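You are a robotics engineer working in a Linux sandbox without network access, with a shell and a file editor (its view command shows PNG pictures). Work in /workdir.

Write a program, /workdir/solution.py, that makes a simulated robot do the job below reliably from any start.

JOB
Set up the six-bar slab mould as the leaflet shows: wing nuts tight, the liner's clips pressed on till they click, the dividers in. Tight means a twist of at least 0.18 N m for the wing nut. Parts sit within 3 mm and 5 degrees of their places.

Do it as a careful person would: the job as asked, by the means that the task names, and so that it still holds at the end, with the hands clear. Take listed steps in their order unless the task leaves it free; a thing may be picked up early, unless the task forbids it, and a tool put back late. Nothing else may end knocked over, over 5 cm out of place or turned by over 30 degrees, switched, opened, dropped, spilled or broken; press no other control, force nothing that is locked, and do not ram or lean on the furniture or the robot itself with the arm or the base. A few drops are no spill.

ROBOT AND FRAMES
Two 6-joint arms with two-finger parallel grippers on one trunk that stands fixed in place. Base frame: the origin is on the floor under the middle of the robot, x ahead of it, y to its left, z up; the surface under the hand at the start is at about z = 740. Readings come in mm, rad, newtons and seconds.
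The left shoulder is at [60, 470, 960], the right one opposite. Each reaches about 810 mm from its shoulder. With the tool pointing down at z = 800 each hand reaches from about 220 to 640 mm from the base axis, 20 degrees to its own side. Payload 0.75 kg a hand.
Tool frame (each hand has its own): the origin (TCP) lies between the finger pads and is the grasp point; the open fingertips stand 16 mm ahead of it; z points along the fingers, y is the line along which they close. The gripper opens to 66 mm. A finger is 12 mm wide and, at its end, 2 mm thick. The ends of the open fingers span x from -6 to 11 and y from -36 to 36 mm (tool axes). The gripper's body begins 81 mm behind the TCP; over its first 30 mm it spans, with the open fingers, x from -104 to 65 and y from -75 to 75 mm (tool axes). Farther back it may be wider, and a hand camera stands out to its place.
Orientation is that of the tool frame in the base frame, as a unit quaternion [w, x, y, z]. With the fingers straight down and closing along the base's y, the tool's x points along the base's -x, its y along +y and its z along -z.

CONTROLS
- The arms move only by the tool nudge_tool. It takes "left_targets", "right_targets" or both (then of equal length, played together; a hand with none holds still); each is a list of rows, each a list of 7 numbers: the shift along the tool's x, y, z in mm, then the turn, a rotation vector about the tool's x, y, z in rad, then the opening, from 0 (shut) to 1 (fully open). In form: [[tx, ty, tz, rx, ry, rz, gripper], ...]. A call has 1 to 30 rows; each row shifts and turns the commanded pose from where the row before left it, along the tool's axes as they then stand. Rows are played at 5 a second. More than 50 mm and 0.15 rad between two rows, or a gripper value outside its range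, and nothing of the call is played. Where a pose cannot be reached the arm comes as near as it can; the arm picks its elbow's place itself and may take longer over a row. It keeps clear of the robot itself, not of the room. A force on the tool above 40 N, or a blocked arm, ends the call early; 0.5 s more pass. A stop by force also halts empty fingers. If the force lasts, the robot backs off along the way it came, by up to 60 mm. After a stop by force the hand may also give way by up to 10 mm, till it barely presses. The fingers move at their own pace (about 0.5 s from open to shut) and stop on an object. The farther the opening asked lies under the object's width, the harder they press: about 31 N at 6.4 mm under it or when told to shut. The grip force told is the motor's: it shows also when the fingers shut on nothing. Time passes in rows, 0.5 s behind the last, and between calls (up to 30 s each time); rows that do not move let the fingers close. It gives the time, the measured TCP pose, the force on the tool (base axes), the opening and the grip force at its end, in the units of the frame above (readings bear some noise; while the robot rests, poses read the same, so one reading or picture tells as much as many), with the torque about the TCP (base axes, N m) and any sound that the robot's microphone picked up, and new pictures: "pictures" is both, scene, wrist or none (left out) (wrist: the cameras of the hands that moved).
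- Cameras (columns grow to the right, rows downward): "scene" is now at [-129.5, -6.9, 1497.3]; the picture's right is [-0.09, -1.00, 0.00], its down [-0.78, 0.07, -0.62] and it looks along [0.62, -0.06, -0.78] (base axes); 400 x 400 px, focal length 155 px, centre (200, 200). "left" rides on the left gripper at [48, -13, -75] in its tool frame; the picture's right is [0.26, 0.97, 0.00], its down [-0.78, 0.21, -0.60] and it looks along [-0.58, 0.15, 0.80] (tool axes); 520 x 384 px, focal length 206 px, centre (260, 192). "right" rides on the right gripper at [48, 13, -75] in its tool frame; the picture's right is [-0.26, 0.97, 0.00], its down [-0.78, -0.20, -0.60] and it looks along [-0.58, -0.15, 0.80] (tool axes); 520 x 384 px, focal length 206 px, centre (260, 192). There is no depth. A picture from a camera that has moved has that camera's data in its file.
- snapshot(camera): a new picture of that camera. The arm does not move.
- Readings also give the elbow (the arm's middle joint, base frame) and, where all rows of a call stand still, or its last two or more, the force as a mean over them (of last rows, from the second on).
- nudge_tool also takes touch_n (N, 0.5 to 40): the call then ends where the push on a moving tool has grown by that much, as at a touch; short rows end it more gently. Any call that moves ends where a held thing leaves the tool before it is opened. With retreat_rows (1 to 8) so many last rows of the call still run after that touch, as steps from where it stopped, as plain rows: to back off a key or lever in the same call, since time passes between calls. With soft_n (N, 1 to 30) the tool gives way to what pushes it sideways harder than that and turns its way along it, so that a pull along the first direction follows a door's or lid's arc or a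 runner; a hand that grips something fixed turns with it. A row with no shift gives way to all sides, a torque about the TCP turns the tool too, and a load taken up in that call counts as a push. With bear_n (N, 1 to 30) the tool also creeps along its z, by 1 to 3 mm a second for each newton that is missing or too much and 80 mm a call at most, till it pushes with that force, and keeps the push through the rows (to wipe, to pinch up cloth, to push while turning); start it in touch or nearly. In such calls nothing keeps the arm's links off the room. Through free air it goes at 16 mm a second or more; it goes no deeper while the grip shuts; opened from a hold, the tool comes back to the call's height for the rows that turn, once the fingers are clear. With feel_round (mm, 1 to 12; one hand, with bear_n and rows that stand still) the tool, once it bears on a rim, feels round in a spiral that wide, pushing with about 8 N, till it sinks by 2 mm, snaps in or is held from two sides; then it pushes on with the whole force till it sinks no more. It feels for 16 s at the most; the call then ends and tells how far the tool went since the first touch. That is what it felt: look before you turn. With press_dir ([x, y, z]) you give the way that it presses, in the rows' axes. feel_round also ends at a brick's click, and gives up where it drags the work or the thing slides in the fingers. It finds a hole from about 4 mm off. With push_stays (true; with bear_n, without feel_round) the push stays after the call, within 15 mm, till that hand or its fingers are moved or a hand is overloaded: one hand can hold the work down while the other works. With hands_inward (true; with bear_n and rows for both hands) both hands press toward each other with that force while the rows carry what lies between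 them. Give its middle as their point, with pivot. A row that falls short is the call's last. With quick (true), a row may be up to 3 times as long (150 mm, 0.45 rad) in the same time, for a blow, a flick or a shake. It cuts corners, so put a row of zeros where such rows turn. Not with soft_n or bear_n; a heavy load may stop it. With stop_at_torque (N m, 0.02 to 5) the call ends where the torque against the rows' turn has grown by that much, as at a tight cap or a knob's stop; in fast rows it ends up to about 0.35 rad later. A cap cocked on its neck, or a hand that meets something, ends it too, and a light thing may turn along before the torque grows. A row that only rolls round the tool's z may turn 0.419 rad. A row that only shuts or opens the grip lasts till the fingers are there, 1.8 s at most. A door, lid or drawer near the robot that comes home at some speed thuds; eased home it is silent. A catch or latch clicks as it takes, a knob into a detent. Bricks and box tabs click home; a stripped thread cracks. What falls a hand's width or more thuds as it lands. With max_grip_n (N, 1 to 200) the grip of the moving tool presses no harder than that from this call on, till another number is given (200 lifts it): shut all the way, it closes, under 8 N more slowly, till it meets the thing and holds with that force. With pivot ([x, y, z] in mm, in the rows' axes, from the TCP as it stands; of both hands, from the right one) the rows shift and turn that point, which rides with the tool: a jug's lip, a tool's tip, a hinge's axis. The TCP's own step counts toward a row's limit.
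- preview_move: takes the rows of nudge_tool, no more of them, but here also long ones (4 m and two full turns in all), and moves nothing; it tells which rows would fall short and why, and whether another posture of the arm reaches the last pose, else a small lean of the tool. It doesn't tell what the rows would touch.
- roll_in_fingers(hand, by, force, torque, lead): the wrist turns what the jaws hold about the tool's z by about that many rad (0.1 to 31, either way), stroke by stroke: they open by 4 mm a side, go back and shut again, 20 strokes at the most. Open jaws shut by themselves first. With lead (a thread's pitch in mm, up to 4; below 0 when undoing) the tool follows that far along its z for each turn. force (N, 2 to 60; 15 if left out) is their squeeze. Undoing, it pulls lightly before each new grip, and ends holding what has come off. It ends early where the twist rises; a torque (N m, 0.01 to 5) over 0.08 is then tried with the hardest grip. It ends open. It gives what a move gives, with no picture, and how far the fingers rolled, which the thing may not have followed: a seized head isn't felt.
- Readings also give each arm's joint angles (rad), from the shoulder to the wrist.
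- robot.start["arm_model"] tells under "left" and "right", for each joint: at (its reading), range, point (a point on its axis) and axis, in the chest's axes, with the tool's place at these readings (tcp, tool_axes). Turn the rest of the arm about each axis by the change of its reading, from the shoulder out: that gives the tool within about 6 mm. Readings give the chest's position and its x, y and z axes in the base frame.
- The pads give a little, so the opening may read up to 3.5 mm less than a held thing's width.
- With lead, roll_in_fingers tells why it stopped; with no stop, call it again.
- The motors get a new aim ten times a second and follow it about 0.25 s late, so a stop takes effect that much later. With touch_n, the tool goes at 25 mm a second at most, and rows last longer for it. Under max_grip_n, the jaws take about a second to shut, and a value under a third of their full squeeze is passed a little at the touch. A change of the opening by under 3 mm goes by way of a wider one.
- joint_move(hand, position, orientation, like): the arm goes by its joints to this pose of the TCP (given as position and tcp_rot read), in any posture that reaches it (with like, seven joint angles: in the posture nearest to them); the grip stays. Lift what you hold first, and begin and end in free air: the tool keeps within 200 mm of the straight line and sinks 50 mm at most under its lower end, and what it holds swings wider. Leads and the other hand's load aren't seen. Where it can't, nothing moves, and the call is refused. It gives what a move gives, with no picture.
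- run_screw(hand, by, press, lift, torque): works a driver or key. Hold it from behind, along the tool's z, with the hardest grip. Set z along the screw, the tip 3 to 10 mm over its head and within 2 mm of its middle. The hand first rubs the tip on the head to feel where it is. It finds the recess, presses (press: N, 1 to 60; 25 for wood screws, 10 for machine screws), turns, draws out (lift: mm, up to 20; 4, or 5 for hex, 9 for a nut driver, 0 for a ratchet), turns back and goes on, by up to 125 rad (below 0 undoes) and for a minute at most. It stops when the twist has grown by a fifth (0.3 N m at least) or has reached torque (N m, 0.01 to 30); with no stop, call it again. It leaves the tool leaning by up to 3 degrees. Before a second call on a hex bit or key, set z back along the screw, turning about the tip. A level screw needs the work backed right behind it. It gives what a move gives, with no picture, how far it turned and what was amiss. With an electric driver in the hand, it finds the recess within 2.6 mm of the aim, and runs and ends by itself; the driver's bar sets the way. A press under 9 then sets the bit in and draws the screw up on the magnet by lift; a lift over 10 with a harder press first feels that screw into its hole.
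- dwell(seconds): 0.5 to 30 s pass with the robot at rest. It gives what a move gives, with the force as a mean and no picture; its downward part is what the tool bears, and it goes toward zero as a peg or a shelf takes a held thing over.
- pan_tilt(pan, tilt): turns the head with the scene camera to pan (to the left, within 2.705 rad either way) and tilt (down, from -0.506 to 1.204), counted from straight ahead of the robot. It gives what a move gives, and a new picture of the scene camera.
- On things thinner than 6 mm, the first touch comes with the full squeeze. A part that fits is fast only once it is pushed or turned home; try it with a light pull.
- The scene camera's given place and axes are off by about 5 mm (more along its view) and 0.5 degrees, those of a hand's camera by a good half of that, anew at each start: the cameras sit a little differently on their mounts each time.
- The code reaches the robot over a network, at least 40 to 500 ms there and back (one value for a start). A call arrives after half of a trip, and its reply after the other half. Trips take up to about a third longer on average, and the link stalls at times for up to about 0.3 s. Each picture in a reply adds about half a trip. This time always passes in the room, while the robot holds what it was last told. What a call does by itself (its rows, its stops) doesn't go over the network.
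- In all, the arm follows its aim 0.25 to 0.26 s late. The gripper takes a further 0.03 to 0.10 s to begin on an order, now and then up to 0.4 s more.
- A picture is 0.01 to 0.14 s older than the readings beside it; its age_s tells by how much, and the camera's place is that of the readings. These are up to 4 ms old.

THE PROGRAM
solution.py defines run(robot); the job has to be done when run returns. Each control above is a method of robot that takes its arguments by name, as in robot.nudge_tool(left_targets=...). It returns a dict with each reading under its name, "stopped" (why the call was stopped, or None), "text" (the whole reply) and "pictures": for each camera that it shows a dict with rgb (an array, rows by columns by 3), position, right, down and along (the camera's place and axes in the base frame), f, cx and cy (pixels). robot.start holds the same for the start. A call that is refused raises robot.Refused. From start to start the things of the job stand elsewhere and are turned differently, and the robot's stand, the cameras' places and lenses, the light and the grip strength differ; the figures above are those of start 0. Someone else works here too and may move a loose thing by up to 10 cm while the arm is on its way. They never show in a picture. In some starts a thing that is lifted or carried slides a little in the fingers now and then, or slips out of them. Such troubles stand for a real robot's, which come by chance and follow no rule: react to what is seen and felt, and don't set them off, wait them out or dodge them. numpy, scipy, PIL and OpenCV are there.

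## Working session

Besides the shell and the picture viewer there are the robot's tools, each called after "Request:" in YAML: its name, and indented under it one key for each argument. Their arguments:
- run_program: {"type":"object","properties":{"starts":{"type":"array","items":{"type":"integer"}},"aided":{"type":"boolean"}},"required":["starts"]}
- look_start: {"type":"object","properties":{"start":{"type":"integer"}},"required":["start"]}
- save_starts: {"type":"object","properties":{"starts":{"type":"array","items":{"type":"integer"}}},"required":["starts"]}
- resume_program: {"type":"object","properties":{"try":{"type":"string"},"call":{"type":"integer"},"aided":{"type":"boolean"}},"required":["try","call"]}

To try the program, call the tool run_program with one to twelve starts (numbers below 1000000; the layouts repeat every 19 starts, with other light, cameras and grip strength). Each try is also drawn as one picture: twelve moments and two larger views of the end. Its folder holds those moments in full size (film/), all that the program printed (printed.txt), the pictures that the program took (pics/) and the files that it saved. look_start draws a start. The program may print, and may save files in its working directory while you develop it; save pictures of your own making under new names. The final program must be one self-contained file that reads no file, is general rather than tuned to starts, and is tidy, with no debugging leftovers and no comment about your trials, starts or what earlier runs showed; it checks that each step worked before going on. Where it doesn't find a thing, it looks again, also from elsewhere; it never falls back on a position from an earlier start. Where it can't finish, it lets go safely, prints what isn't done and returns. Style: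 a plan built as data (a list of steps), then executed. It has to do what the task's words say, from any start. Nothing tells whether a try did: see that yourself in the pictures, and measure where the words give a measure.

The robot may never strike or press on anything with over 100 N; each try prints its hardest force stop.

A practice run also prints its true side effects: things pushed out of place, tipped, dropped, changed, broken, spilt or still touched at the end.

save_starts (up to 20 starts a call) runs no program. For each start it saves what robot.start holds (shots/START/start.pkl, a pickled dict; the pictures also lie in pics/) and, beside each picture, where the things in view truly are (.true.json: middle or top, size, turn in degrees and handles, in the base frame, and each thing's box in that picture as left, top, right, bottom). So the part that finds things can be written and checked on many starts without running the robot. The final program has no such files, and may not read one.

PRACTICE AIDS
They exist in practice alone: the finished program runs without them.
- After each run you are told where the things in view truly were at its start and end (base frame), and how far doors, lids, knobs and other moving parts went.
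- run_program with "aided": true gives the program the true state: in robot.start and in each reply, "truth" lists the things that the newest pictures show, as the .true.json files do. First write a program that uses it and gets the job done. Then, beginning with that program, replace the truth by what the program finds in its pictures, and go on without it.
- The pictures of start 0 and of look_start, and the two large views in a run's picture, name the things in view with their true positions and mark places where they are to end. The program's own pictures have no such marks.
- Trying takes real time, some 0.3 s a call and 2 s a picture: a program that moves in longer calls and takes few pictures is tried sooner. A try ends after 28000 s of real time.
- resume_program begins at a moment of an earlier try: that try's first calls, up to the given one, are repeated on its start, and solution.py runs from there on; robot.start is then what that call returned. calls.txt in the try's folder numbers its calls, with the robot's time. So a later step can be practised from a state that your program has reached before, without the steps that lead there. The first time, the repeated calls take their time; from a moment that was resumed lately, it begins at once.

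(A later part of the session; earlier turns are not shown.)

```bash
cd /workdir; cat src/h_*.py
```

```text
# ---------------------------------------------------------------- choosing grasps

@dataclass(eq=False)
class Grasp:
    pose: np.ndarray  # of the tool, in the part's axes
    width: float
    cost: float
    firm: bool = True  # whether it is good for seating the part, not just for carrying it
    push: float = 0.0  # how hard the fingers bear on the table as they shut
    other: 'Grasp' = None  # what it has become if the fingers stop at that other width
    rough: bool = False  # whether the part may turn as the fingers shut

    @property
    def opening(self):
        return min(self.width + (8 if self.rough else 14), FULL_OPENING)

    def holds(self, opening):
        return (2 if self.rough else max(self.width - 3.7, self.width / 3)) < opening < self.width + 2


def pinches(tip, yaw, width, leans, cost=0.0, beyond=0.0, **options):
    """Grasps from above, the fingers reaching down to `tip`; the jaws close along y turned by yaw, and lean about it.
    The more they lean, the more of `beyond` they reach past it."""
    return [Grasp(shift(*tip) @ turn(2, yaw + flip) @ shift(-beyond * np.sin(lean * DEGREE), 0, 5 * abs(np.sin(lean * DEGREE)))
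                  @ turn(1, np.pi + lean * DEGREE) @ shift(z=-16), width, cost + (lean / 40) ** 2, **options)
            for lean in leans for flip in (0, np.pi)]


def plate_grasps(places, height, width, cost_per_mm):
    return [grasp for x in places for grasp in pinches((x, 0, height), 0, width, range(-60, 61, 15), abs(x) * cost_per_mm)]


def across_grasps(places, height, thickness, reach, firm=True):
    """Grasps over the whole height of a plate, from either face, with the fingertips `reach` past its middle."""
    return [Grasp(shift(x, -reach * s, height / 2) @ turn(0, s * np.pi / 2) @ turn(1, slant * DEGREE) @ turn(2, flip)
                  @ shift(z=-16), height, 2 + abs(x) / 15 + (slant / 30) ** 2 + 12 / thickness, firm, 4.0 * (thickness < 6))
            for x, s, slant, flip in product(places, BOTH, (-30, -15, 0, 15, 30), (0, np.pi))]


def round_grasps(centre, axes, width, cost):
    """Grasps for carrying only, from all round the line along which the jaws close: the y of `axes`."""
    return [Grasp(shift(*centre) @ axes @ turn(2, flip) @ turn(1, angle * DEGREE) @ shift(z=past - 16), width, cost + 6 / past, False)
            for angle, flip, past in product(range(0, 360, 10), (0, np.pi), (2.5, 4.5, 7))]


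def scoops(pose):
    """Grasps from wing tip to wing tip of a nut that lies on its side, with the fingers' lower corners on the table.
    Where one wing is lower than the other, the finger may pass over it and pinch the raised one."""
    (x, y, _), rolled = apply(pose, (0, 0, 12.5)), pose[2, 0]
    tilt = np.clip(rolled / 3, -0.06, 0.06)
    corner = inverse(pose) @ shift(x, y, ground(x, y) + 0.5 + 24 * abs(tilt)) @ turn(2, heading(pose)) @ turn(1, -tilt)
    grasps = []
    for s, size in product(BOTH, range(0, 56, 4)):
        for lean, edge in ((size, 5), (-size, -6)):
            tool = (corner @ turn(2, s * np.pi / 2) @ shift(x=edge * np.exp(-size / 13))
                    @ turn(1, np.pi + lean * DEGREE) @ shift(x=edge, z=-16))
            grasps.append(Grasp(tool, 34, 1 + (size / 40) ** 2 + (size * rolled / 5) ** 2, False, 4.0,
                                Grasp(shift(x=11.9 * np.sign(rolled)) @ tool, 12, 0, False)))
    return grasps


def snatches(part):
    """Rough grasps from any side, to get a small part out of a tight spot."""
    points, grasps = apply(part.pose, part.kind.shape.points), []
    for yaw in np.arange(0, 180, 15) * DEGREE:
        across = turn(2, yaw)[:3, 1]
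        extent = (points - part.middle) @ across
        tip = np.r_[(part.middle + across * (extent.max() + extent.min()) / 2)[:2], points[:, 2].min() + 2]
        grasps += pinches(tip, yaw, np.ptp(extent), range(-60, 61, 10), np.ptp(extent) / 10, 4.0, firm=False, push=2.0, rough=True)
    return [replace(grasp, pose=inverse(part.pose) @ grasp.pose) for grasp in grasps]


def list_grasps(kind):
    if kind is LONG_WALL:
        return plate_grasps((-45, -25, 0, 25, 45), 40, 18, 1 / 15) + across_grasps((-30, -15, 0, 15, 30), 62, 18, 5)
    if kind is END_WALL:
        return plate_grasps((-55, -30, -15, 0, 15, 30, 55), 42, 12, 1 / 30) + across_grasps((-35, 0, 35), 62, 12, 4, False)
    if kind is LONG_DIVIDER:
        return plate_grasps((-55, -12, 0, 12, 55), 38, 3, 1 / 50) + across_grasps((-55, 0, 55), 56, 3, 1, False)
    if kind is SHORT_DIVIDER:
        return plate_grasps((-35, -20, 20, 35), 38, 3, 1 / 50) + across_grasps((-30, 30), 56, 3, 1, False)
    if kind is LINER:
        leans = range(-45, 46, 15)
        sides = [pinches((x, s * 62, 43), 0, 4, leans, abs(x) / 20) for x in (-25, 0, 25) for s in BOTH]
        ends = [pinches((s * 92, y, 43), np.pi / 2, 4, leans, 4) for y in (-16, 16) for s in BOTH]
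        return sum(sides + ends, [])
    if kind is CLIP:
        grasps = (pinches((0, 0, 20.5), np.pi / 2, 31.5, (-60, -56, -52, -46, -38, -30, -15, 0, 15, 30))
                  + pinches((0, 0, 20), 0, 28, (-45, -30, -15, 0, 15, 30), 0.5))
        for grasp in grasps:  # its length and its width look alike
            grasp.other = Grasp(turn(2, np.pi / 2) @ grasp.pose, 59.5 - grasp.width, 0)
        return grasps + round_grasps((0, 0, 21), turn(2, np.pi / 2), 31.5, 2) + round_grasps((0, 0, 21), np.eye(4), 28, 2)
    wings = [grasp for s in BOTH for grasp in pinches((s * 13, 0, 9.5), 0, 2.6, range(-45, 46, 15), 2, firm=False)]
    return (pinches((0, 0, 1.5), 0, 12.6, (-40, -30, -20, -10, 0, 10, 20, 30), beyond=6.5, push=2.0) + wings
            + round_grasps((0, 0, 12.5), turn(2, np.pi / 2), 35, 3))


@lru_cache(maxsize=None)
def grasps_of(kind):
    """The grasps of a kind of part in which only the fingers touch it."""
    def touches(grasp):
        body = np.vstack([solid.skin(12) for solid in hand_shape(0, 0).solids[6:]])
        return depth_outside(kind.shape, apply(grasp.pose, body)).min() < 4
    return [grasp for grasp in list_grasps(kind) if not touches(grasp)]


TWIST_LEANS = (-46, -42, -36, -30, -20, -10, 0, 10, 20, 30, 36, 42, 46)
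TWIST_GRASPS = [grasp for off in (-1, 0, 1) for grasp in  # of a nut on its stud: on the hub, or from wing tip to wing tip
                pinches((0, 0, 2.2), 25 * off * DEGREE, 12.6, TWIST_LEANS, 0.2 * abs(off), 7.0)
                + pinches((0, 0, 4.0), (90 + 7 * off) * DEGREE, 35, TWIST_LEANS, 0.3 + 0.6 * abs(off), 7.0, firm=False)]
TWIST_STEP = 5 * DEGREE


@dataclass
class Seat:
    """Where a part is to go: it comes down from `entry` above a goal, and may be let go up to `early` above it.
    The hand must be able to turn it there by `twist` either way."""
    goals: list
    entry: float
    early: float
    twist: float = 0.0


@dataclass
class Move:
    """An arm with a grasp on a part that is at a pose; the part may be let go `early` mm above it."""
    arm: Arm
    grasp: Grasp
    pose: np.ndarray
    cost: float
    early: float = 0.0

    @property
    def tool(self):
        return self.pose @ self.grasp.pose


BACK_OFF = shift(z=-45)
SHOVE = 30.0


def come_to_rest(pose):
    """What becomes of a part that is let go on the board."""
    return settled(pose, 0.0) if pose[2, 2] > 0.75 else pose


def cheapest(moves, count=1):
    return sorted(moves, key=lambda move: move.cost)[:count]


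class Planner:
    """Finds how a part gets to its seat: directly, by setting it down for a new grasp, or from hand to hand."""

    def __init__(self, world, part, shunned=()):
        self.world, self.part, self.shunned = world, part, shunned
        self.terrain, self.grasps = Terrain(world, [part]), grasps_of(part.kind)
        self.leeway = 2.5 * bool(part.holder)  # a real grasp may reach a little deeper than the planned one
        if part.kind is NUT and part.pose[2, 2] < 0.5 and not part.holder:
            self.grasps = self.grasps + scoops(part.pose)

    def reach(self, arm, tools, lift, twisted=()):
        """The cost of working at tool poses, which includes backing off from them, lifting and twisting."""
        joints, cost = arm.solve(tools)
        for near in (tools @ BACK_OFF, shift(z=lift) @ tools, *twisted):
            there, more = arm.solve(near, joints)
            cost = cost + 0.3 * more + np.where(np.abs(there - joints).max(-1) < 0.8, 0, np.inf)
        return cost

    def crowding(self, arm, tool, opening):
        """The cost of having little room round the hand: infinite where there is none."""
        tools = np.array([tool @ shift(z=-back) for back in (0, 15, 45)])
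        for margin, cost in ((2, 0.0), (1, 4.0)):
            if self.terrain.hand_clearance(arm, tools, opening, margin).min() > -self.leeway:
                return cost
        return np.inf

    def candidates(self, arm, grasps, poses, lift, twist=0.0):
        """Moves that are within reach, the cheapest first; obstacles are not yet regarded."""
        holds, places = np.array([grasp.pose for grasp in grasps]), np.reshape(poses, (-1, 1, 4, 4))
        cost = self.reach(arm, places @ holds, lift, [places @ turn(2, s * twist) @ holds for s in BOTH if twist])
        cost += [grasp.cost + 3 * self.shunned.count(grasp) for grasp in grasps]
        order = np.argsort(cost, axis=None)[:np.isfinite(cost).sum()]
        return [Move(arm, grasps[j], poses[i], cost[i, j]) for i, j in zip(*np.unravel_index(order, cost.shape))]

    def picks(self, grasps):
        moves = [move for arm in self.world.arms for move in self.candidates(arm, grasps, [self.part.pose], 40)]
        for move in moves:
            move.cost += self.crowding(move.arm, shift(z=move.grasp.push / 2) @ move.tool, move.grasp.opening)
        return [move for move in moves if np.isfinite(move.cost)]

    def placings(self, seat, arms, grasps):
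        """For each arm, grasp and goal the best move that seats the part."""
        found, grasps = {}, [grasp for grasp in grasps if grasp.firm]
        for arm, early in product(arms if grasps else (), np.linspace(0, seat.early, int(seat.early / 5) + 1)):
            for goal_number, goal in enumerate(seat.goals):
                for move in self.candidates(arm, grasps, [shift(z=early) @ goal], seat.entry + 8 - early, seat.twist):
                    key, cost = (arm.name, goal_number, move.grasp), move.cost + early / 25 + 40 * norm(goal[:2, 2])
                    least = found[key].cost if key in found else np.inf
                    if cost < least - 0.5:
                        cost += self.crowding(arm, move.tool, min(move.grasp.width + 8, FULL_OPENING))
                        if cost < least:
                            found[key] = Move(arm, move.grasp, goal, cost, early)
        return list(found.values())

    def free_spots(self, rests=None):
        """Poses on the board in which the part would be free: in the given rests, else upright or about to tip so."""
        kind = self.part.kind
        xs, ys = (np.arange(kind.shape.low[i] - 3, kind.shape.high[i] + 5, 4) for i in (0, 1))
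        foot = np.column_stack(grid(xs, ys, [10.5]))
        poses = np.array([shift(x, y) @ turn(2, yaw * DEGREE) for x, y, yaw in zip(*grid(
            (-128, -100, -70, -20, 20, 60), np.arange(-210, 400, 35), np.arange(0, 360, 30)))])
        points = apply(poses, foot)
        poses = poses[(self.terrain.clearance(points, 2) > 0) & (points[..., 0].min(1) > -152)]
        if rests is None:
            angles = (0, -14, 14, -26, 26) if kind.small and self.part.pose[2, 2] < 0.5 else (0,)
            rests = [kind.resting(turn(0, angle * DEGREE)) for angle in angles]
        return (poses[:, None] @ np.array(rests)).reshape(-1, 4, 4)

    def by_table(self, takes, placings, rests=None):
        """The best (cost, take, setting down, placing) with a new grasp on the board in between."""
        spots, best, legs = self.free_spots(rests), [], []
        for ends, poses in ((takes, spots), (placings, np.array([come_to_rest(spot) for spot in spots]).reshape(-1, 4, 4))):
            costs = np.array([self.reach(end.arm, poses @ end.grasp.pose, 40) + end.cost for end in ends])
            for end, cost in zip(ends, costs):
                lowest = apply(poses @ end.grasp.pose, end.arm.shape(end.grasp.opening).points)[..., 2].min(1)
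                cost += np.where(lowest > -self.leeway * (ends is takes), 20 * (1 - poses[:, 2, 2]), np.inf)
            legs.append((ends, poses, costs))
        for spot in np.argsort(sum(costs.min(0) for _, _, costs in legs))[:60]:
            chosen = [next(((costs[i, spot], ends[i]) for i in np.argsort(costs[:, spot])[:12] if np.isfinite(costs[i, spot])
                            and self.crowding(ends[i].arm, poses[spot] @ ends[i].grasp.pose, ends[i].grasp.opening) < 9), None)
                      for ends, poses, costs in legs]
            if all(chosen):
                (first, take), (second, placing) = chosen
                best.append((first + second + 4, take, Move(take.arm, take.grasp, spots[spot], 0), placing))
                if len(best) > 5:
                    break
        return min(best, key=lambda way: way[0], default=None)

    def aside(self, takes):
        """The best way to move a nut that lies on its side to where a hand has room to set it upright."""
        rest = NUT.resting(turn(0, np.copysign(118, self.part.pose[2, 1]) * DEGREE))
        grasps = sorted(scoops(rest), key=lambda grasp: grasp.pose[2, 2])[:6]
        return self.by_table(takes, [Move(arm, grasp, rest, 10 + 30 * (1 + grasp.pose[2, 2]))
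                                     for arm, grasp in product(self.world.arms, grasps)], [rest])

    def parking(self):
        """The best move that sets the held part down on a free spot: upright if possible, else as it is held."""
        arm, as_held = self.part.holder, [self.part.kind.resting(frame(self.part.pose[:3, :3]))]
        for rests, height in ((None, 0), (as_held, 0), (as_held, 8))[bool(arm.grasp and arm.grasp.rough):]:
            spots = shift(z=height) @ self.free_spots(rests)
            for move in self.candidates(arm, [Grasp(inverse(self.part.place), arm.opening, 0)], spots, 40)[:200]:
                if self.crowding(arm, move.tool, move.grasp.opening) < 9:
                    return move
        return None

    def press(self, spot):
        """The best move that puts the tips of shut fingers on a spot, their breadth across its x if possible."""
        pokes = [grasp for yaw in range(0, 180, 30) for grasp in pinches(
            (0, 0, 0), yaw * DEGREE, 0, range(-60, 61, 10), abs(yaw - 90) / 45)]
        moves = cheapest([move for arm in self.world.arms for move in self.candidates(arm, pokes, [spot], 40)], 100)
        return next((move for move in moves if self.crowding(move.arm, shift(z=5) @ move.tool, 0) < 9), None)

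    def twisting(self, arm, holds):
        """For grasps of the nut on its stud: the arm's postures as it does the nut up, and how many it can reach."""
        path, able = [arm.solve(self.part.pose @ holds)[0]], []
        for steps in range(66):
            joints, cost = arm.solve(self.part.pose @ turn(2, -steps * TWIST_STEP) @ holds, path[-1])
            able.append((cost < 2.2) & (np.abs(joints - path[-1]).max(-1) < 0.33))
            path.append(joints)
        return np.array(path[1:]), np.cumprod(able, 0).sum(0)

    def twist(self, gently, whim):
        """The best move from which a hand can do up the nut on its stud, and through how many postures it can go.
        To do it `gently` the wing tips serve only in need, and for short strokes. Costs vary by up to `whim`."""
        holds, options = np.array([grasp.pose for grasp in TWIST_GRASPS]), []
        for arm in self.world.arms:
            paths, counts = self.twisting(arm, holds)
            costs = 0.3 * self.reach(arm, self.part.pose @ holds, 0, [self.part.pose @ turn(2, TWIST_STEP / 2) @ holds])
            costs += effort(paths[0] - arm.joints) / 2000 + whim * RANDOM.random(len(holds))
            for grasp, cost, path, count in zip(TWIST_GRASPS, costs + [grasp.cost for grasp in TWIST_GRASPS], paths.swapaxes(0, 1), counts):
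                if gently and not grasp.firm:
                    cost, count = cost + 2, min(count, 6)
                if count > 3 and np.isfinite(cost):
                    options.append((cost - 6 * np.log(count), Move(arm, grasp, self.part.pose, cost), path[:count]))
        least, best = np.inf, (None, 0)
        for bound, move, path in sorted(options, key=lambda option: option[0]):
            if bound < least:
                tools = shift(z=2) @ move.arm.tool(path)
                count = np.cumprod(self.terrain.hand_clearance(move.arm, tools, move.grasp.opening, 1) > 0).sum()
                if count > 3 and move.cost - 6 * np.log(count) < least:
                    least, best = move.cost - 6 * np.log(count), (move, count)
        return best

    def shove(self):
        """The best stroke (arm, tool poses, shift of the part) of shut fingers that gives the part more room."""
        points, middle, strokes = apply(self.part.pose, self.part.kind.shape.points), self.part.middle, []
        floor, ways = points[:, 2].min(), turn(2, np.arange(0, 360, 30) * DEGREE)
        foot = np.c_[points[:, :2], np.full(len(points), floor + 2.5)]
        around = foot[:, None, None] + ways[:, :3, 0] * np.array([10, 20, 35])[:, None, None]
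        pokes = [grasp for yaw in range(0, 180, 30) for grasp in pinches((0, 0, 0), yaw * DEGREE, 0, range(-45, 46, 15))]
        for way in ways:
            push = SHOVE * way[:3, 0]
            room = np.mean(self.terrain.clearance((around + push)[..., None, :], 0) > 0)
            start = np.r_[middle[:2], floor] - (((middle - points) @ way[:3, 0]).max() + 7) * way[:3, 0]
            step_up = max(-self.terrain.clearance(start[None], 2) - 10, 0)
            if step_up < (11 if self.part.kind.small else 17) and self.terrain.clearance(foot + push, 0) > 0 and (middle + push)[0] > min(middle[0] - 1, -120):
                stops = [frame(way[:3, :3], start + offset) for offset in ((step_up + 3.5) * Z, 0.4 * push + 1.5 * Z, 1.3 * push + 1.5 * Z)]
                for move in cheapest([move for arm in self.world.arms for move in self.candidates(arm, pokes, stops[:1], 40)], 80):
                    tools = [stop @ move.grasp.pose for stop in stops]
                    cost = move.cost + self.crowding(move.arm, tools[0], 0) + self.crowding(move.arm, shift(z=2) @ tools[-1], 0)
                    cost = cost / 50 - room + 0.1 * way[0, 0] * (middle[0] > 100) + RANDOM.uniform(0, 0.05)
                    strokes += [(cost, move.arm, tools, push)] if np.isfinite(cost) else []
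        return min(strokes, key=lambda stroke: stroke[0])[1:] if strokes else None

    def sweep(self, goal):
        """The best stroke (arm, first and last tool pose) of shut fingers that swings a divider into line with its goal."""
        top, skew = self.part.kind.shape.high[2], within_half_turn(heading(self.part.pose) - heading(goal))
        pokes = [grasp for yaw in range(0, 180, 30) for grasp in pinches((0, 0, 0), yaw * DEGREE, 0, range(-60, 61, 10))]
        strokes, tips = [], hand_shape(0, 0).solids[0].skin(1.5)
        for x, arm in product((-45, -37, -28, 28, 37, 45), self.world.arms):
            side = np.sign(skew * x)
            for move in cheapest(self.candidates(arm, pokes, [goal @ shift(x, 0, top - 7)], 40), 40):
                local = apply(inverse(goal) @ move.tool, np.vstack([tips, tips * (1, -1, 1)]))
                gap = 1 - (side * local[local[:, 2] < top, 1]).min()
                ends = [shift(*side * away * goal[:3, 1]) @ move.tool for away in (gap + abs(skew * x) + 6, gap)]
                cost = move.cost + gap / 3 + 200 / abs(x) + sum(self.crowding(arm, end, 0) for end in ends)
                strokes += [(cost, arm, *ends)] if np.isfinite(cost) else []
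        return min(strokes, key=lambda stroke: stroke[0])[1:] if strokes else None

    def by_air(self, takes, placings):
        """The best (cost, take, passing on, placing) with the other hand taking over in the air."""
        if all(take.arm is placing.arm for take, placing in product(takes, placings)):
            return None
        middle = np.mean([arm.base[:3, 3] for arm in self.world.arms], 0)
        poses = np.array([shift(middle[0] + x, middle[1] + y, 150) @ turn(2, yaw * DEGREE) @ turn(0, tilt * DEGREE)
                          for x, y, yaw, tilt in zip(*grid((300, 380), (-100, 0, 100), range(0, 360, 30), (-50, -30, 0, 30, 50)))])
        poses = np.concatenate([poses @ twin for twin in self.part.kind.twins if twin[2, 2] * self.part.pose[2, 2] > -0.5])
        costs = [np.float32([self.reach(end.arm, poses @ end.grasp.pose, 10) + end.cost for end in ends])
                 for ends in (takes, placings)]
        total = costs[0][:, None] + (costs[1] + np.float32(3 - 3 * np.abs(poses[:, 2, 2])))
        total[np.equal.outer([end.arm.side for end in takes], [end.arm.side for end in placings])] = np.inf
        best = total.min(2)
        for i, j in zip(*np.unravel_index(np.argsort(best, axis=None)[:min(1500, np.isfinite(best).sum())], best.shape)):
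            if self.side_by_side(takes[i].grasp, placings[j].grasp):
                for k in np.argsort(total[i, j])[:3]:
                    if np.isfinite(total[i, j, k]) and self.arms_clear(poses[k], takes[i], placings[j]):
                        return total[i, j, k] + 6, takes[i], Move(placings[j].arm, placings[j].grasp, poses[k], 0), placings[j]
        return None

    def relays(self, placings):
        """Holds of the other arm from which the part can be passed on for one of the best placings."""
        return [Move(self.world.other(move.arm), grasp, move.pose, move.cost + grasp.cost + 8)
                for move in cheapest(placings, 3) for grasp in cheapest(self.grasps, 70) if self.side_by_side(grasp, move.grasp)]

    def arms_clear(self, pose, *moves):
        """Whether both arms can hold the part at this pose."""
        clouds = [move.arm.cloud(move.arm.solve(pose @ move.grasp.pose)[0]) for move in moves]
        return min(self.terrain.clearance(cloud, 2) for cloud in clouds) > 5 and all(
            cKDTree(a).query(b[-len(FOREARM_SKIN):])[0].min() > 50 for a, b in (clouds, clouds[::-1]))

    @staticmethod
    def side_by_side(first, second):
        """Whether two hands can hold a part with these grasps at once."""
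        between = inverse(first.pose) @ second.pose
        if norm(between[:3, 3]) < 25:
            return False
        points = hand_shape(round(second.opening), 0).skin(10)
        points = np.vstack([apply(between @ shift(z=-back), points) for back in (0, 40)])
        return np.isinf(hand_tree(round(first.opening)).query(points, distance_upper_bound=12)[0]).all()

    def regrasps(self, takes, placings):
        """The best ways with one new grasp in between."""
        ways = [self.part.kind in (END_WALL, LINER, NUT, CLIP) and self.by_table(takes, placings),
                not self.part.kind.small and self.by_air(takes, placings)]
        return list(filter(None, ways))

    def last_resorts(self, takes, placings):
        """Ways that only get the part into a better position, from which a new way has to be found."""
        if self.part.kind.small:
            ways = [self.part.kind is NUT and self.part.pose[2, 2] < 0.5 and self.aside(takes)]
        else:
            ways = [self.by_air(takes, self.relays(placings)), self.part.kind is LONG_WALL and self.by_table(takes, placings)]
        return list(filter(None, ways))

    def way(self, seat):
        """(cost, take, stop on the way or None, placing); `take` is the present grasp if the part is in a hand."""
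        part, placings = self.part, self.placings(seat, self.world.arms, self.grasps)
        if part.holder:
            firm = bool(part.holder.grasp and part.holder.grasp.firm)
            takes = [Move(part.holder, Grasp(inverse(part.place), part.holder.opening, 0, firm), part.pose, 0)]
            direct = [(takes[0], move) for move in self.placings(seat, [part.holder], [takes[0].grasp])]
        else:
            takes = self.picks(self.grasps)
            direct = [(take, move) for take, move in product(takes, placings) if take.arm is move.arm and take.grasp is move.grasp]
        ways = [(take.cost + move.cost, take, None, move) for take, move in direct]
        if takes and placings and min((way[0] for way in ways), default=np.inf) > cheapest(placings)[0].cost + 7:
            placings = list({(move.arm.side, move.grasp): move for move in cheapest(placings, None)[::-1]}.values())
            ways += self.regrasps(cheapest(takes, 80), cheapest(placings, 40))
            ways = ways or self.regrasps(cheapest(takes, 120), placings) or self.last_resorts(cheapest(takes, 80), placings)
        return min(ways, key=lambda way: way[0], default=None)


@lru_cache(maxsize=None)
def hand_tree(opening):
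    return cKDTree(hand_shape(opening, 0).skin(5))
```

```bash
cd /workdir; cat src/f_*.py src/j_*.py; cat dev/full.py
```

```text
# ---------------------------------------------------------------- moving the arms and looking

SIGHT = turn(1, -0.3)  # the direction in the tool's axes in which a hand's camera sees past the fingers
REST = np.array([0.1, -0.35, 1.75, 0, 1.35, 0])


def grid(*values):
    return [axis.ravel() for axis in np.meshgrid(*values, indexing='ij')]


def effort(change):
    """The size of a change of joint angles, as mm of travel."""
    return np.maximum(norm(change * LEVER), 250 * norm(change[..., 3:]))


def along(stops, top_speed, least_speed):
    """Joint angles along a polyline, in steps that grow to top_speed and shrink again toward its end."""
    marks = np.r_[0, np.cumsum(effort(np.diff(stops, axis=0)) + 1e-6)]
    places = [0.0]
    while places[-1] < marks[-1]:
        places.append(places[-1] + np.clip(min(30 + places[-1], 0.55 * (marks[-1] - places[-1])), least_speed, top_speed))
    places = np.array(places[1:]) * marks[-1] / places[-1]
    return np.column_stack([np.interp(places, marks, joint) for joint in np.transpose(stops)])


class Mover:
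    """Moves the arms clear of things and of each other, and keeps the world up to date."""

    def __init__(self, robot):
        self.robot, self.world, self.reply = robot, None, robot.start
        self.pictures = [robot.start['pictures']['scene']]  # those taken before the board is known
        self.clicks = 0  # how many clips were heard to snap on, and not to pop off again
        self.clicked = False  # whether the present clip is among them

    def take_in(self, mover, reply):
        """Reads the reply to an arm's move, and notices what has left a hand."""
        self.reply = reply
        self.world.read(reply)
        for sound in re.findall('snap|pop', reply['text'].partition('heard:')[2].partition('\n')[0]):
            self.clicked = sound == 'snap'
            self.clicks += 1 if self.clicked else -1
        if reply['stopped']:
            mover.aim = None
        for arm in self.world.arms:
            part = arm.held
            if part and arm.opening < 0.6:
                self.world.lose(part)
                raise Trouble('the %s slipped out of the fingers' % part.kind.name)
            if part and arm.grasp and arm.opening < 0.85 * arm.hold - 2:
                arm.grasp = None
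                raise Trouble('the %s turned in the fingers' % part.kind.name)

    def sync(self, arm, joints):
        """Goes to joint angles by an absolute move, after which the commanded pose is known."""
        aim = arm.command(joints, arm.joints)
        pose = arm.shoulder @ arm.links(aim)[6]
        reply = self.robot.joint_move(hand=arm.name, position=pose[:3, 3].tolist(), like=np.insert(aim, 2, 0).tolist(),
                                      orientation=np.roll(Rotation.from_matrix(pose[:3, :3]).as_quat(), 1).tolist())
        arm.aim, arm.drift = aim, np.zeros(6)
        self.take_in(arm, reply)
        if reply['stopped']:
            raise Trouble('the %s arm was stopped: %s' % (arm.name, reply['stopped']))

    def rows(self, arm, aim, grip):
        """Rows of nudge_tool that take the commanded pose to new joint angles."""
        count = 1
        while True:
            poses = arm.links(np.linspace(arm.aim, aim, count + 1))[6]
            steps = np.array([to_vector(step) for step in inverse(poses[:-1]) @ poses[1:]])
            if norm(steps[:, :3]).max() < 145 and norm(steps[:, 3:]).max() < 0.44:
                arm.aim = aim
                return [step.tolist() + [grip / FULL_OPENING] for step in steps]
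            count += 1

    def play(self, arm, path, grip=None, push=0.0, look=False, rest=0, **options):
        """Runs through joint angles, a row for each; `grip` is the opening and `push` a downward force,
        each one number for all rows or one for each. With `look` it ends in free air and returns the view."""
        if arm.aim is None:
            with suppress(self.robot.Refused):
                arm.aim = arm.joints  # near enough, if that move is refused
                self.sync(arm, arm.joints)
        rows, before = [], arm.joints
        for joints, opening, force in zip(path, np.broadcast_to(arm.grip if grip is None else grip, len(path)),
                                          np.broadcast_to(push, len(path))):
            arm.grip = float(np.clip(opening, 0, FULL_OPENING))
            rows += self.rows(arm, arm.aim if joints is None else arm.command(joints, before, force), arm.grip)
            before = before if joints is None else joints
        rows += [[0.0] * 6 + [arm.grip / FULL_OPENING]] * max(rest, int(look))
        if (norm(np.array(rows)[:, :6].reshape(-1, 2, 3)) > (49, 0.148)).any():
            options['quick'] = True
        for first in range(0, len(rows), 30):
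            pictures = dict(pictures='wrist') if look and first + 30 >= len(rows) else {}
            reply = self.robot.nudge_tool(**{arm.name + '_targets': rows[first:first + 30]}, **pictures, **options)
            self.take_in(arm, reply)
            if reply['stopped']:
                raise Trouble('the %s arm was stopped: %s' % (arm.name, reply['stopped']))
            if 'out of reach' in reply['text']:
                arm.aim = None
                raise Trouble('the %s arm cannot reach a pose' % arm.name)
        if look:
            arm.trim(before)
            if not self.world.surveyed:
                self.pictures.append(reply['pictures'][arm.name])
            return self.world.absorb(arm, reply['pictures'][arm.name])
        return None

    def look(self, arm):
        return self.world.absorb(arm, self.robot.snapshot(camera=arm.name)['pictures'][arm.name])

    def straight(self, arm, poses, step=20.0, joints=None):
        """Joint angles along straight lines through tool poses, from where the arm is or from `joints`."""
        joints = arm.joints if joints is None else joints
        start, path = arm.tool(joints), []
        for pose in poses:
            change = to_vector(inverse(start) @ pose)
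            count = int(max(norm(change[:3]) / step, norm(change[3:]) / 0.12)) + 1
            for k in range(1, count + 1):
                before, joints = joints, arm.solve(start @ from_vector(change * k / count), joints)[0]
                if np.abs(joints - before).max() > 1:
                    raise Trouble('the %s wrist cannot follow a straight line' % arm.name)
                path.append(np.clip(joints, JOINT_RANGE[:, 0] - 0.05, JOINT_RANGE[:, 1] + 0.05))
            start = pose
        return path

    def apart(self, cloud, tree, margin):
        """Whether each cloud of points stays a margin away from the points of a tree."""
        return np.isinf(tree.query(cloud, distance_upper_bound=margin)[0]).all(-1)

    def route(self, arm, goal, avoid_other=True, detours=0):
        """The stops of a free path to joint angles: direct, with the arm raised from the shoulder on the way,
        or by one of so many random detours."""
        terrain, other = Terrain(self.world), self.world.other(arm)
        tree, up = cKDTree(other.cloud(other.joints)), -np.eye(6)[1]
        lifts = sorted(product((0, 0.1, 0.22, 0.4, 0.6), repeat=2), key=sum)
        ways = [[arm.joints + first * up] * (first > 0) + [goal + last * up] * (last > 0) for first, last in lifts]
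        ways += [list(np.clip([arm.joints + aside, goal + 0.3 * up], *JOINT_RANGE.T))
                 for aside in RANDOM.uniform(-0.4, 0.4, (detours, 6)) * (1, 1, 1, 0, 0, 0)]
        for (margin, gap), way in product(((2, 40), (1, 18)), ways):
            stops = [arm.joints] + way + [goal]
            clouds = arm.cloud(along(stops, 14, 14), 8)
            ends = np.minimum(np.arange(len(clouds)), np.arange(len(clouds))[::-1]) < 2
            if (terrain.clearance(clouds, np.where(ends, 0, margin)[:, None]) > 0).all() and (
                    not avoid_other or self.apart(clouds[~ends, ::3], tree, gap).all()
                    and self.apart(clouds[ends, ::3], tree, 10).all()):
                return stops
        return None

    def unhand(self, arm):
        """Opens fingers that are shut on something that they are not meant to carry."""
        if not arm.held and arm.opening > arm.grip + 1.5:
            self.play(arm, [None], grip=arm.opening + 12, rest=1)

    def rise(self, arm):
        """Lifts a hand, with what it holds, till it is clear of the things below."""
        self.unhand(arm)
        for _ in range(5):
            if Terrain(self.world).clearance(arm.cloud(arm.joints, 8), 2) < 10:
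                self.play(arm, self.straight(arm, [shift(z=25) @ arm.tool()], 8))

    def edge_away(self, arm):
        """Shifts a hand that is close to the other arm, or to what that holds, away from it."""
        other = self.world.other(arm)
        tree, ways = cKDTree(other.cloud(other.joints)), unit(RANDOM.standard_normal((60, 3)))
        if not self.apart(arm.cloud(arm.joints), tree, 25):
            tools = np.array([[shift(*length * way) for length in (10, 25, 45, 65)] for way in ways]) @ arm.tool()
            paths, costs = arm.solve(tools, arm.joints)
            clouds = arm.cloud(paths)
            free = np.isfinite(costs) & (np.abs(paths - arm.joints).max(-1) < 0.5) & (Terrain(self.world).clearance(clouds, 1) > 0)
            room = np.sqrt(tree.query(clouds)[0].min(-1)).sum(-1) * free.all(-1)
            if room.max() > 0:
                self.play(arm, paths[room.argmax()])

    def follow(self, arm, stops, grip=None, look=False):
        """Goes along a route. Rows cannot steer through a straight wrist, so that stretch goes by the joints."""
        self.unhand(arm)
        path = along(stops, 50 if arm.held else 80, 18)
        straight = np.flatnonzero(np.abs(path[:, 4]) < 0.25)
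        if len(straight) or abs(arm.joints[4]) < 0.25:
            first, last = (straight[0], straight[-1]) if len(straight) else (0, -1)
            if first > 1:
                self.play(arm, path[:first])
            last = min(last + 1, len(path) - 1)
            for index in range(last, first - 1, -4)[::-1]:
                self.sync(arm, path[index])
            path = path[min(last + 1, len(path) - 1):]
        view = self.play(arm, path, grip, look=look)
        if np.abs(arm.joints - stops[-1]).max() > 0.1:
            arm.aim = None
            raise Trouble('the %s arm did not get where it was sent' % arm.name)
        return view

    def park(self, arm):
        if effort(arm.joints - REST) < 30:
            return
        stops = self.route(arm, REST)
        if stops is None:
            self.rise(arm)
            self.edge_away(arm)
            stops = self.route(arm, REST, detours=40)
        if stops is None:
            raise Trouble('the %s arm finds no way back' % arm.name)
        self.follow(arm, stops)

    def travel(self, arm, goal, **options):
        """Goes to joint angles by a free route; the other arm makes way if it must."""
        stops = self.route(arm, goal)
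        if stops is None:
            if not self.route(arm, goal, avoid_other=False):
                self.rise(arm)
            if not self.route(arm, goal) and self.route(arm, goal, avoid_other=False):
                self.park(self.world.other(arm))
            stops = self.route(arm, goal, detours=40)
        if stops is None:
            raise Trouble('the %s arm finds no free way' % arm.name)
        return self.follow(arm, stops, **options)

    def viewpoints(self, arm, target, distances):
        """Postures in which the camera faces a point, with their cost and the direction from the point to it."""
        azimuth, slant, roll, distance = grid(np.arange(0, 360, 30) * DEGREE, np.array([8, 25, 40, 55, 68]) * DEGREE,
                                              np.arange(0, 360, 30) * DEGREE, distances)
        rays = frame(None, target) @ turn(2, azimuth) @ turn(1, np.pi + slant) @ turn(2, roll)
        rays[:, :3, 3] -= rays[:, :3, 2] * distance[:, None]
        joints, cost = arm.solve(rays @ inverse(frame(SIGHT[:3, :3], arm.mount[:3, 3])))
        cost = cost + norm((joints - arm.joints) * LEVER) / 300 + 1.5 * (joints[:, 4] < 0.25)
        within = np.isfinite(cost)
        return joints[within], cost[within], -rays[within, :3, 2]

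    def survey(self, arm, spots, distances=(230, 280)):
        """Pictures of spots on the table from above, each in a new posture of the wrist."""
        views, postures = [], []
        for spot in spots:
            joints, cost, directions = self.viewpoints(arm, (*spot, 0), distances)
            cost += 10 * (1 - directions[:, 2])
            for posture in postures:
                cost += 1.5 * np.exp(-norm(joints[:, 3:] - posture[3:]) ** 2)
            postures.append(self.first_free(arm, joints, cost))
            views.append(self.travel(arm, postures[-1], grip=FULL_OPENING, look=True))
        return views

    def first_free(self, arm, joints, cost):
        terrain = Terrain(self.world)
        for index in np.argsort(cost)[:300]:
            if terrain.clearance(arm.cloud(joints[index], 8, FULL_OPENING), 2) > 8:
                return joints[index]
        raise Trouble('the %s hand finds no place to look from' % arm.name)


# ---------------------------------------------------------------- the job

@dataclass(eq=False)
class Step:
    """Something to do. For a part it tells the place on the base: x, y, z and turn; see Seat for `entry` and `early`."""
    name: str
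    action: callable
    kind: Kind = None
    place: tuple = None
    entry: float = 0.0
    early: float = 0.0
    guide: Kind = None  # the seated part that it goes into, if that has play on the base


FAR, NEAR, LEFT, RIGHT = 1, -1, 1, -1
CORNERS = {'near left': (NEAR, LEFT), 'near right': (NEAR, RIGHT), 'far left': (FAR, LEFT), 'far right': (FAR, RIGHT)}
CLIP_X, CLIP_Y, DIVIDER_FOOT = 71.5, 62.0, BASE_TOP + LINER_FLOOR
ATTEMPTS = 8

PLAN = [
    Step('find the parts', Fitter.find_parts),
    Step('put on the far long wall', Fitter.insert, LONG_WALL, (FAR * STUD_X, 0, BASE_TOP, 90), 70, 55),
    Step('put on the near long wall', Fitter.insert, LONG_WALL, (NEAR * STUD_X, 0, BASE_TOP, -90), 70, 55),
    Step('put in the right end wall', Fitter.insert, END_WALL, (0, RIGHT * GROOVE_Y, BASE_TOP, 0), 62, 30),
    Step('put in the left end wall', Fitter.insert, END_WALL, (0, LEFT * GROOVE_Y, BASE_TOP, 0), 62, 30),
    *[Step('%s the %s wing nut' % (verb, corner), action, NUT, (x * STUD_X, y * STUD_Y, WALL_TOP, None), 8, 7)
      for corner, (x, y) in CORNERS.items() for verb, action in (('start', Fitter.start_nut), ('tighten', Fitter.tighten))],
    Step('put in the liner', Fitter.insert, LINER, (0, 0, BASE_TOP, 90), 62, 35),
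    *[Step('press on the %s clip' % corner, Fitter.clip_on, CLIP, (x * CLIP_X, y * CLIP_Y, WALL_TOP - 15.5, 90), 15.5)
      for corner, (x, y) in reversed(CORNERS.items())],
    Step('put in the long divider', Fitter.insert, LONG_DIVIDER, (0, 0, DIVIDER_FOOT, 90), 58, 20, LINER),
    Step('put in the left short divider', Fitter.insert, SHORT_DIVIDER, (0, LEFT * 30, DIVIDER_FOOT, 0), 58, 20, LONG_DIVIDER),
    Step('put in the right short divider', Fitter.insert, SHORT_DIVIDER, (0, RIGHT * 30, DIVIDER_FOOT, 0), 58, 20, LONG_DIVIDER),
    Step('check the mould', Fitter.review),
]


def run(robot):
    fitter = Fitter(robot)
    results, attempts = {}, Counter()

    def undone():
        return [step for step in PLAN if step not in results or results[step] and not results[step].seated]

    while undone() and attempts[undone()[0]] < ATTEMPTS:
        step = undone()[0]
        attempts[step] += 1
        print('%5.0f s  %s' % (fitter.reply['time'], step.name))
        try:
            results[step] = step.action(fitter, step)
        except (Trouble, robot.Refused, ValueError) as trouble:
            print('         trouble: %s' % trouble)
            fitter.recover(anew=attempts[step] % 2 == 0)
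    fitter.stand_back()
    print('Not done: %s.' % ', '.join(step.name for step in undone()) if undone() else 'The mould is set up.')
_run = run
def print(*a):
    if 'trouble:' in a[0]: say('TROUBLE', a[0].strip()[9:]); TR[0] += 1
    elif a[0].startswith(('Not', 'The')): say('END', *a); sys.stdout.write('%s t=%.0f troubles=%d\n' % (a[0][:150], ROBOT.time, TR[0]))
    elif 'twist' in a[0]: say(*a)
TR = [0]
class Cut(BaseException): pass
CONF = eval(open('/workdir/skip.txt').read())
def run(robot):
    global ROBOT
    ROBOT = robot = Rec(robot); spy(); conf = CONF.get(startno(), CONF.get(None, {})); drops = dict(conf.get('drop', {})); now = [None]
    def wrap(f, i):
        def g(fitter, step):
            now[0] = i
            say('STEP', step.name, '[%d %.0fs cpu %.0f mem %d]' % (robot.calls, robot.time, time.process_time(), __import__('resource').getrusage(0).ru_maxrss // 1000))
            with open('state_%03d.pkl' % robot.calls, 'wb') as o: P(o).dump((fitter.world, robot.calls, step.name, {}))
            TRIED[step] += 1
            if robot.time > conf.get('cap', 1900): raise Cut
            if TRIED[step] > conf.get('give', 4) or step in DEAD:
                if step.name.startswith('start'): DEAD.append(PLAN[PLAN.index(step) + 1])
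                say('GIVEN UP', step.name); sys.stdout.write('gave up %s\n' % step.name)
                if not step.name.startswith(conf.get('pass', ('tighten', 'press'))): raise Cut
                fitter.stand_back(); return None
            try: return f(fitter, step)
            except ValueError: say(traceback.format_exc()); raise
        return g
    fo = Mover.follow
    def follow(s, arm, stops, **k):
        if arm.held and drops.get(now[0]) is not None and effort(stops[-1] - stops[0]) > 100:
            path = along(stops, 50, 18); share = drops.pop(now[0])
            if np.ndim(share):
                t = frame(None, np.array(share[:3]) - arm.held.middle) @ arm.tool(); t = shift(*share[:3]) @ turn(0, share[3] * DEGREE) @ shift(*-np.array(share[:3])) @ arm.tool(stops[-1]) if 0 else frame(None, np.array(share[:3]) - apply(arm.tool(stops[-1]) @ arm.held.place, arm.held.kind.shape.centre)) @ arm.tool(stops[-1])
                fo(s, arm, stops); s.glide(arm, [t])
            else: s.play(arm, path[:int(len(path) * share) + 1])
            say('DROP', arm.held.kind.name, arm.held.middle); s.play(arm, [None], grip=min(arm.opening + 8, 66), rest=1); s.play(arm, [None], grip=0, rest=2)
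        return fo(s, arm, stops, **k)
    Mover.follow = follow
    swings = dict(conf.get('swing', {})); lv = Fitter.leave
    def leave(s, part):
        if part.holder and now[0] in swings:
            g = s.mould() @ part.goal; a = swings.pop(now[0]); say('SWING', a)
            s.glide(part.holder, [g @ turn(2, a * DEGREE) @ inverse(g) @ part.holder.tool()], step=3, rest=1)
        return lv(s, part)
    Fitter.leave = leave
    def review(s, step, rv=Fitter.review):
        if 21 in swings:
            p = [p for p in s.world.parts if p.kind is SHORT_DIVIDER][0]; a = swings.pop(21); say('SWING late', a)
            st = Planner(s.world, p).sweep(p.pose @ turn(2, a * DEGREE))
            if st:
                arm, first, last = st
                s.go_near(arm, first, shift(z=25) @ first, grip=0, look=True); s.glide(arm, [first, last], step=3, rest=1); s.glide(arm, [first, shift(z=35) @ first], step=8)
        return rv(s, step)
    PLAN[-1].action = review
    if conf.get('lean'):
        ALL = list(TWIST_GRASPS); fn, tw, tg = Fitter.face_nut, Planner.twist, Fitter.tighten; mode = [0]
        def face_nut(s, nut, height, gently, whim):
            mode[0] = 2 if mode[0] == 2 else int(height < 1.7)
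            TWIST_GRASPS[:] = [g for g in ALL if (True, -g.pose[2, 2] < conf['lean'], -g.pose[2, 2] > 0.85 and g.firm)[mode[0]]]
            return fn(s, nut, height, gently, whim)
        def twist(s, gently, whim):
            m, c = tw(s, gently, whim); return m, (min(c, 10 if gently else 20) if mode[0] == 1 else c)
        def tighten(s, step):
            mode[0] = 0; nut = tg(s, step); mode[0] = 2
            move, path, lag = s.face_nut(nut, 0, False, 0); arm = move.arm
            w = s.straight(arm, [nut.pose @ move.grasp.pose], 10); s.play(arm, w + [None] * 3, grip=[50] * (len(w) + 1) + [0, 0])
            for k in range(min(16, len(path))):
                s.turn_nut(arm, [path[k]], rest=2); s.robot.snapshot(camera=arm.name)
                say('PROBE', k * 5, 'twist', arm.twist, 'w', arm.opening, 'lean %.0f' % np.degrees(np.arccos(-arm.tool()[2, 2])), truth_of(ROBOT, NUT, nut.middle)[1], truth_of(ROBOT, LONG_WALL, nut.middle)[1])
                if arm.twist > 0.68: break
            s.turn_nut(arm, [arm.joints, None], grip=[0, 50]); s.glide(arm, [arm.tool() @ TWIST_STANDOFF], grip=50); s.world.jolt(); mode[0] = 0
            return nut
        Fitter.face_nut, Planner.twist = face_nut, twist; PLAN[6].action = PLAN[8].action = tighten
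    for i, step in enumerate(PLAN): step.action = wrap(step.action, i)
    PLAN[:] = [s for i, s in enumerate(PLAN) if i not in conf.get('skip', ())]
    try: _run(robot)
    except Cut: sys.stdout.write('cut t=%.0f\n' % robot.time)
    except Exception: say(traceback.format_exc()); sys.stdout.write('crashed\n')
TRIED, DEAD = Counter(), []
```

```bash
cd /workdir; ls runs | tail -14; grep -n "PROBE\|STEP\|twist on\|signs\|stroke" runs/058_start197/log.txt | cut -c1-220 | tail -120
```

```text
056_start181
056_start185
057_start200
057_start209
057_start212
057_start213
057_start223
057_start224
058_start190
058_start191
058_start192
058_start193
058_start197
058_start219
1:STEP find the parts [0 0s cpu 1 mem 111]
19:STEP put on the far long wall [28 73s cpu 28 mem 409]
34:STEP put on the near long wall [72 182s cpu 47 mem 409]
45:STEP put in the right end wall [102 237s cpu 59 mem 409]
58:STEP put in the left end wall [139 307s cpu 72 mem 409]
68:STEP start the near left wing nut [160 338s cpu 77 mem 409]
76:STEP tighten the near left wing nut [179 384s cpu 86 mem 409]
78:  [181 391s] signs 0
79:  [182 394s] stroke left 6.0 12.6 True 11.0 lean 0.2 300 [ 0.8 -0.5 -0.4] (array([-35., 129.,  91.]), 74.0, 0)
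83:  [186 406s] signs 0
84:  [187 410s] stroke left 5.1 12.6 True 11.8 lean 10.1 325 [ 0.7 -0.1 -1.6] (array([-35., 129.,  91.]), 134.0, 0)
89:  [192 424s] signs 0
90:  [193 426s] stroke left 4.3 35 False 33.4 lean 0.1 300 [0.7 0. 1.1] (array([-35., 129.,  90.]), -174.0, 0)
94:  [197 438s] signs 0
95:  [198 442s] stroke left 3.5 12.6 True 11.0 lean 0.1 295 [ 0.7 -0.3 -2.2] (array([-35., 129.,  89.]), -114.0, 0)
99:  [202 454s] signs 0
100:  [203 457s] stroke left 2.6 12.6 True 11.8 lean 9.8 325 [ 2. -0.2 -1.3] (array([-35., 129.,  88.]), -47.0, 0)
104:  [207 469s] signs 0
105:  [208 472s] stroke left 1.7 35 False 33.1 lean 0.4 280 [ 0.6 -0.3 -1.3] (array([-35., 129.,  87.]), -7.0, 0)
109:  [212 482s] signs 0
110:  [213 484s] stroke left 1.0 12.6 True 11.0 lean 46.2 60 [1.2 0.1 0.3] (array([-35., 129.,  86.]), 61.0, 0)
114:  [217 492s] signs 0
115:  [218 495s] stroke left 0.8 35 False 33.4 lean 46.0 55 [ 0.5 0.3 -1.4] (array([-35., 129.,  86.]), 2.0, 0)
121:  [224 504s] signs 0
122:  [225 508s] stroke left 0.6 12.6 True 11.8 lean 46.1 45 [ 2.1 0.4 -0.3] (array([-35., 129.,  86.]), -53.0, 0)
126:  [229 515s] signs 0
127:  [230 518s] stroke left 0.5 12.6 True 11.0 lean 46.0 45 [-1.2 0.4 -1.7] (array([-35., 129.,  86.]), -103.0, 0)
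131:  [234 524s] signs 0
132:  [235 528s] stroke left 0.4 12.6 True 11.4 lean 46.0 45 [-0.5 0.2 -0.5] (array([-35., 129.,  86.]), -148.0, 0)
137:  [240 537s] signs 0
138:  [241 540s] stroke left 0.2 12.6 True 11.0 lean 45.9 35 [ 0.3 0.1 -0.8] (array([-35., 129.,  86.]), 174.0, 0)
143:  [247 551s] signs 0
144:  [248 554s] stroke left 0.2 12.6 True 11.0 lean 46.5 45 [ 3. 0.3 -0.8] (array([-35., 129.,  86.]), 136.0, 0)
149:  [253 563s] signs 0
150:  [254 566s] stroke left 0.0 12.6 True 11.4 lean 46.3 45 [ 2.1 0.5 -0.3] (array([-35., 128.,  86.]), 97.0, 0)
155:  [259 578s] signs 1
156:  [260 582s] stroke left 0.0 12.6 True 11.4 lean 46.2 45 [1.6 0.2 1.2] (array([-35., 128.,  86.]), 94.0, 0)
161:  [265 595s] signs 2
162:  [267 598s] stroke left 0.0 12.6 True 11.4 lean 46.5 45 [ 2.9 -0.2 -0.6] (array([-35., 128.,  86.]), 89.0, 0)
172:  [276 610s] signs 3
174:         it is down, and the twist on it has read 0.56 N m
177:PROBE 0 twist -0.11 w 11.0 lean 0 55.0 -90.0
179:PROBE 5 twist 0.2 w 11.0 lean 0 55.0 -90.0
181:PROBE 10 twist 0.23 w 11.0 lean 0 55.0 -90.0
183:PROBE 15 twist 0.26 w 11.4 lean 0 55.0 -90.0
185:PROBE 20 twist 0.22 w 11.8 lean 0 55.0 -90.0
187:PROBE 25 twist 0.1 w 11.4 lean 0 55.0 -90.0
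189:PROBE 30 twist 0.22 w 11.4 lean 0 55.0 -90.0
191:PROBE 35 twist 0.09 w 11.0 lean 0 55.0 -90.0
193:PROBE 40 twist 0.2 w 10.6 lean 0 55.0 -90.0
195:PROBE 45 twist 0.6 w 11.0 lean 1 55.0 -90.0
197:PROBE 50 twist 0.67 w 11.4 lean 1 51.0 -90.0
199:PROBE 55 twist 0.7 w 12.5 lean 1 50.0 -90.0
201:STEP start the near right wing nut [306 642s cpu 101 mem 409]
213:STEP tighten the near right wing nut [338 718s cpu 115 mem 409]
215:  [339 722s] signs 0
216:  [340 725s] stroke right 6.1 12.6 True 11.8 lean 0.1 315 [ 0.8 -0.3 -0.1] (array([ -35., -127.,   91.]), 15.0, 0)
220:  [344 737s] signs 0
221:  [345 740s] stroke right 5.3 12.6 True 11.0 lean 0.1 325 [ 0.8 -0.3 -0.8] (array([ -35., -127.,   91.]), 55.0, 0)
225:  [349 753s] signs 0
226:  [350 756s] stroke right 4.4 35 False 33.4 lean 0.1 305 [-2.3 -0.4 -0.2] (array([ -35., -127.,   90.]), 91.0, 0)
230:  [354 768s] signs 0
231:  [355 772s] stroke right 3.5 12.6 True 11.0 lean 0.1 295 [ 1.3 -0.3 -3.5] (array([ -35., -128.,   89.]), 146.0, 0)
235:  [359 784s] signs 0
236:  [360 787s] stroke right 2.7 12.6 True 11.8 lean 0.2 325 [ 0.4 -0. -0.2] (array([ -35., -128.,   88.]), -147.0, 0)
240:  [364 799s] signs 0
241:  [365 803s] stroke right 1.8 35 False 31.5 lean 0.3 280 [-0.3 -0.5 -4. ] (array([ -35., -128.,   87.]), -111.0, 0)
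245:  [369 812s] signs 0
246:  [370 816s] stroke right 1.0 12.6 True 11.0 lean 46.2 70 [1.1 0.9 0.7] (array([ -35., -128.,   86.]), -42.0, 0)
252:  [375 823s] signs 0
253:  [376 826s] stroke right 0.8 12.6 True 11.0 lean 46.1 50 [0.4 0.5 0.1] (array([ -35., -128.,   86.]), -100.0, 0)
257:  [382 836s] signs 0
258:  [383 839s] stroke right 0.7 12.6 True 11.8 lean 46.0 45 [0.5 0.4 0.6] (array([ -35., -128.,   86.]), -150.0, 0)
263:  [388 848s] signs 0
264:  [389 851s] stroke right 0.6 12.6 True 11.0 lean 46.2 45 [ 1.5 0.2 -0. ] (array([ -33., -128.,   86.]), -176.0, 0)
268:  [393 858s] signs 0
269:  [394 862s] stroke right 0.5 12.6 True 11.0 lean 46.2 45 [-0.1 0.1 -1.2] (array([ -33., -128.,   86.]), 129.0, 0)
273:  [398 869s] signs 0
274:  [399 872s] stroke right 0.4 12.6 True 11.0 lean 46.2 45 [ 0. 0.8 -0.9] (array([ -34., -128.,   86.]), 96.0, 0)
278:  [403 880s] signs 0
279:  [404 884s] stroke right 0.2 12.6 True 11.0 lean 46.1 45 [ 2.1 0.4 -0.1] (array([ -33., -128.,   86.]), 41.0, 0)
287:  [411 896s] signs 0
288:  [412 900s] stroke right 0.1 12.6 True 11.0 lean 46.2 45 [1. 0.5 0.4] (array([ -33., -127.,   85.]), 3.0, 0)
293:  [417 913s] signs 1
294:  [418 915s] stroke right 0.1 12.6 True 11.4 lean 46.0 45 [0.7 0.6 1.2] (array([ -33., -128.,   86.]), -5.0, 0)
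300:  [424 929s] signs 2
301:  [425 932s] stroke right 0.1 12.6 True 11.8 lean 46.1 45 [0.9 0. 1.3] (array([ -32., -128.,   86.]), -9.0, 0)
306:  [430 945s] signs 3
307:  [431 948s] stroke right 0.1 12.6 True 11.4 lean 46.2 45 [0.3 0.7 1.3] (array([ -32., -128.,   85.]), -8.0, 0)
312:  [436 960s] signs 4
314:         it is down, and the twist on it has read 0.21 N m
317:PROBE 0 twist -0.02 w 11.0 lean 1 -11.0 -89.0
319:PROBE 5 twist 0.14 w 11.0 lean 1 -11.0 -89.0
321:PROBE 10 twist 0.24 w 11.4 lean 0 -11.0 -89.0
323:PROBE 15 twist 0.2 w 11.8 lean 0 -11.0 -89.0
325:PROBE 20 twist 0.19 w 11.8 lean 0 -11.0 -89.0
327:PROBE 25 twist 0.16 w 11.8 lean 0 -11.0 -89.0
329:PROBE 30 twist 0.13 w 11.8 lean 0 -11.0 -89.0
331:PROBE 35 twist 0.09 w 11.8 lean 0 -11.0 -89.0
333:PROBE 40 twist 0.06 w 11.4 lean 0 -11.0 -89.0
335:PROBE 45 twist 0.06 w 11.0 lean 0 -11.0 -89.0
337:PROBE 50 twist 0.14 w 11.0 lean 0 -11.0 -89.0
339:PROBE 55 twist 0.37 w 11.4 lean 0 -11.0 -89.0
341:PROBE 60 twist 0.54 w 12.2 lean 0 -12.0 -89.0
343:PROBE 65 twist 0.6 w 12.5 lean 0 -15.0 -90.0
345:PROBE 70 twist 0.68 w 12.5 lean 0 -20.0 -90.0
347:PROBE 75 twist 0.81 w 12.5 lean 0 -25.0 -90.0
```

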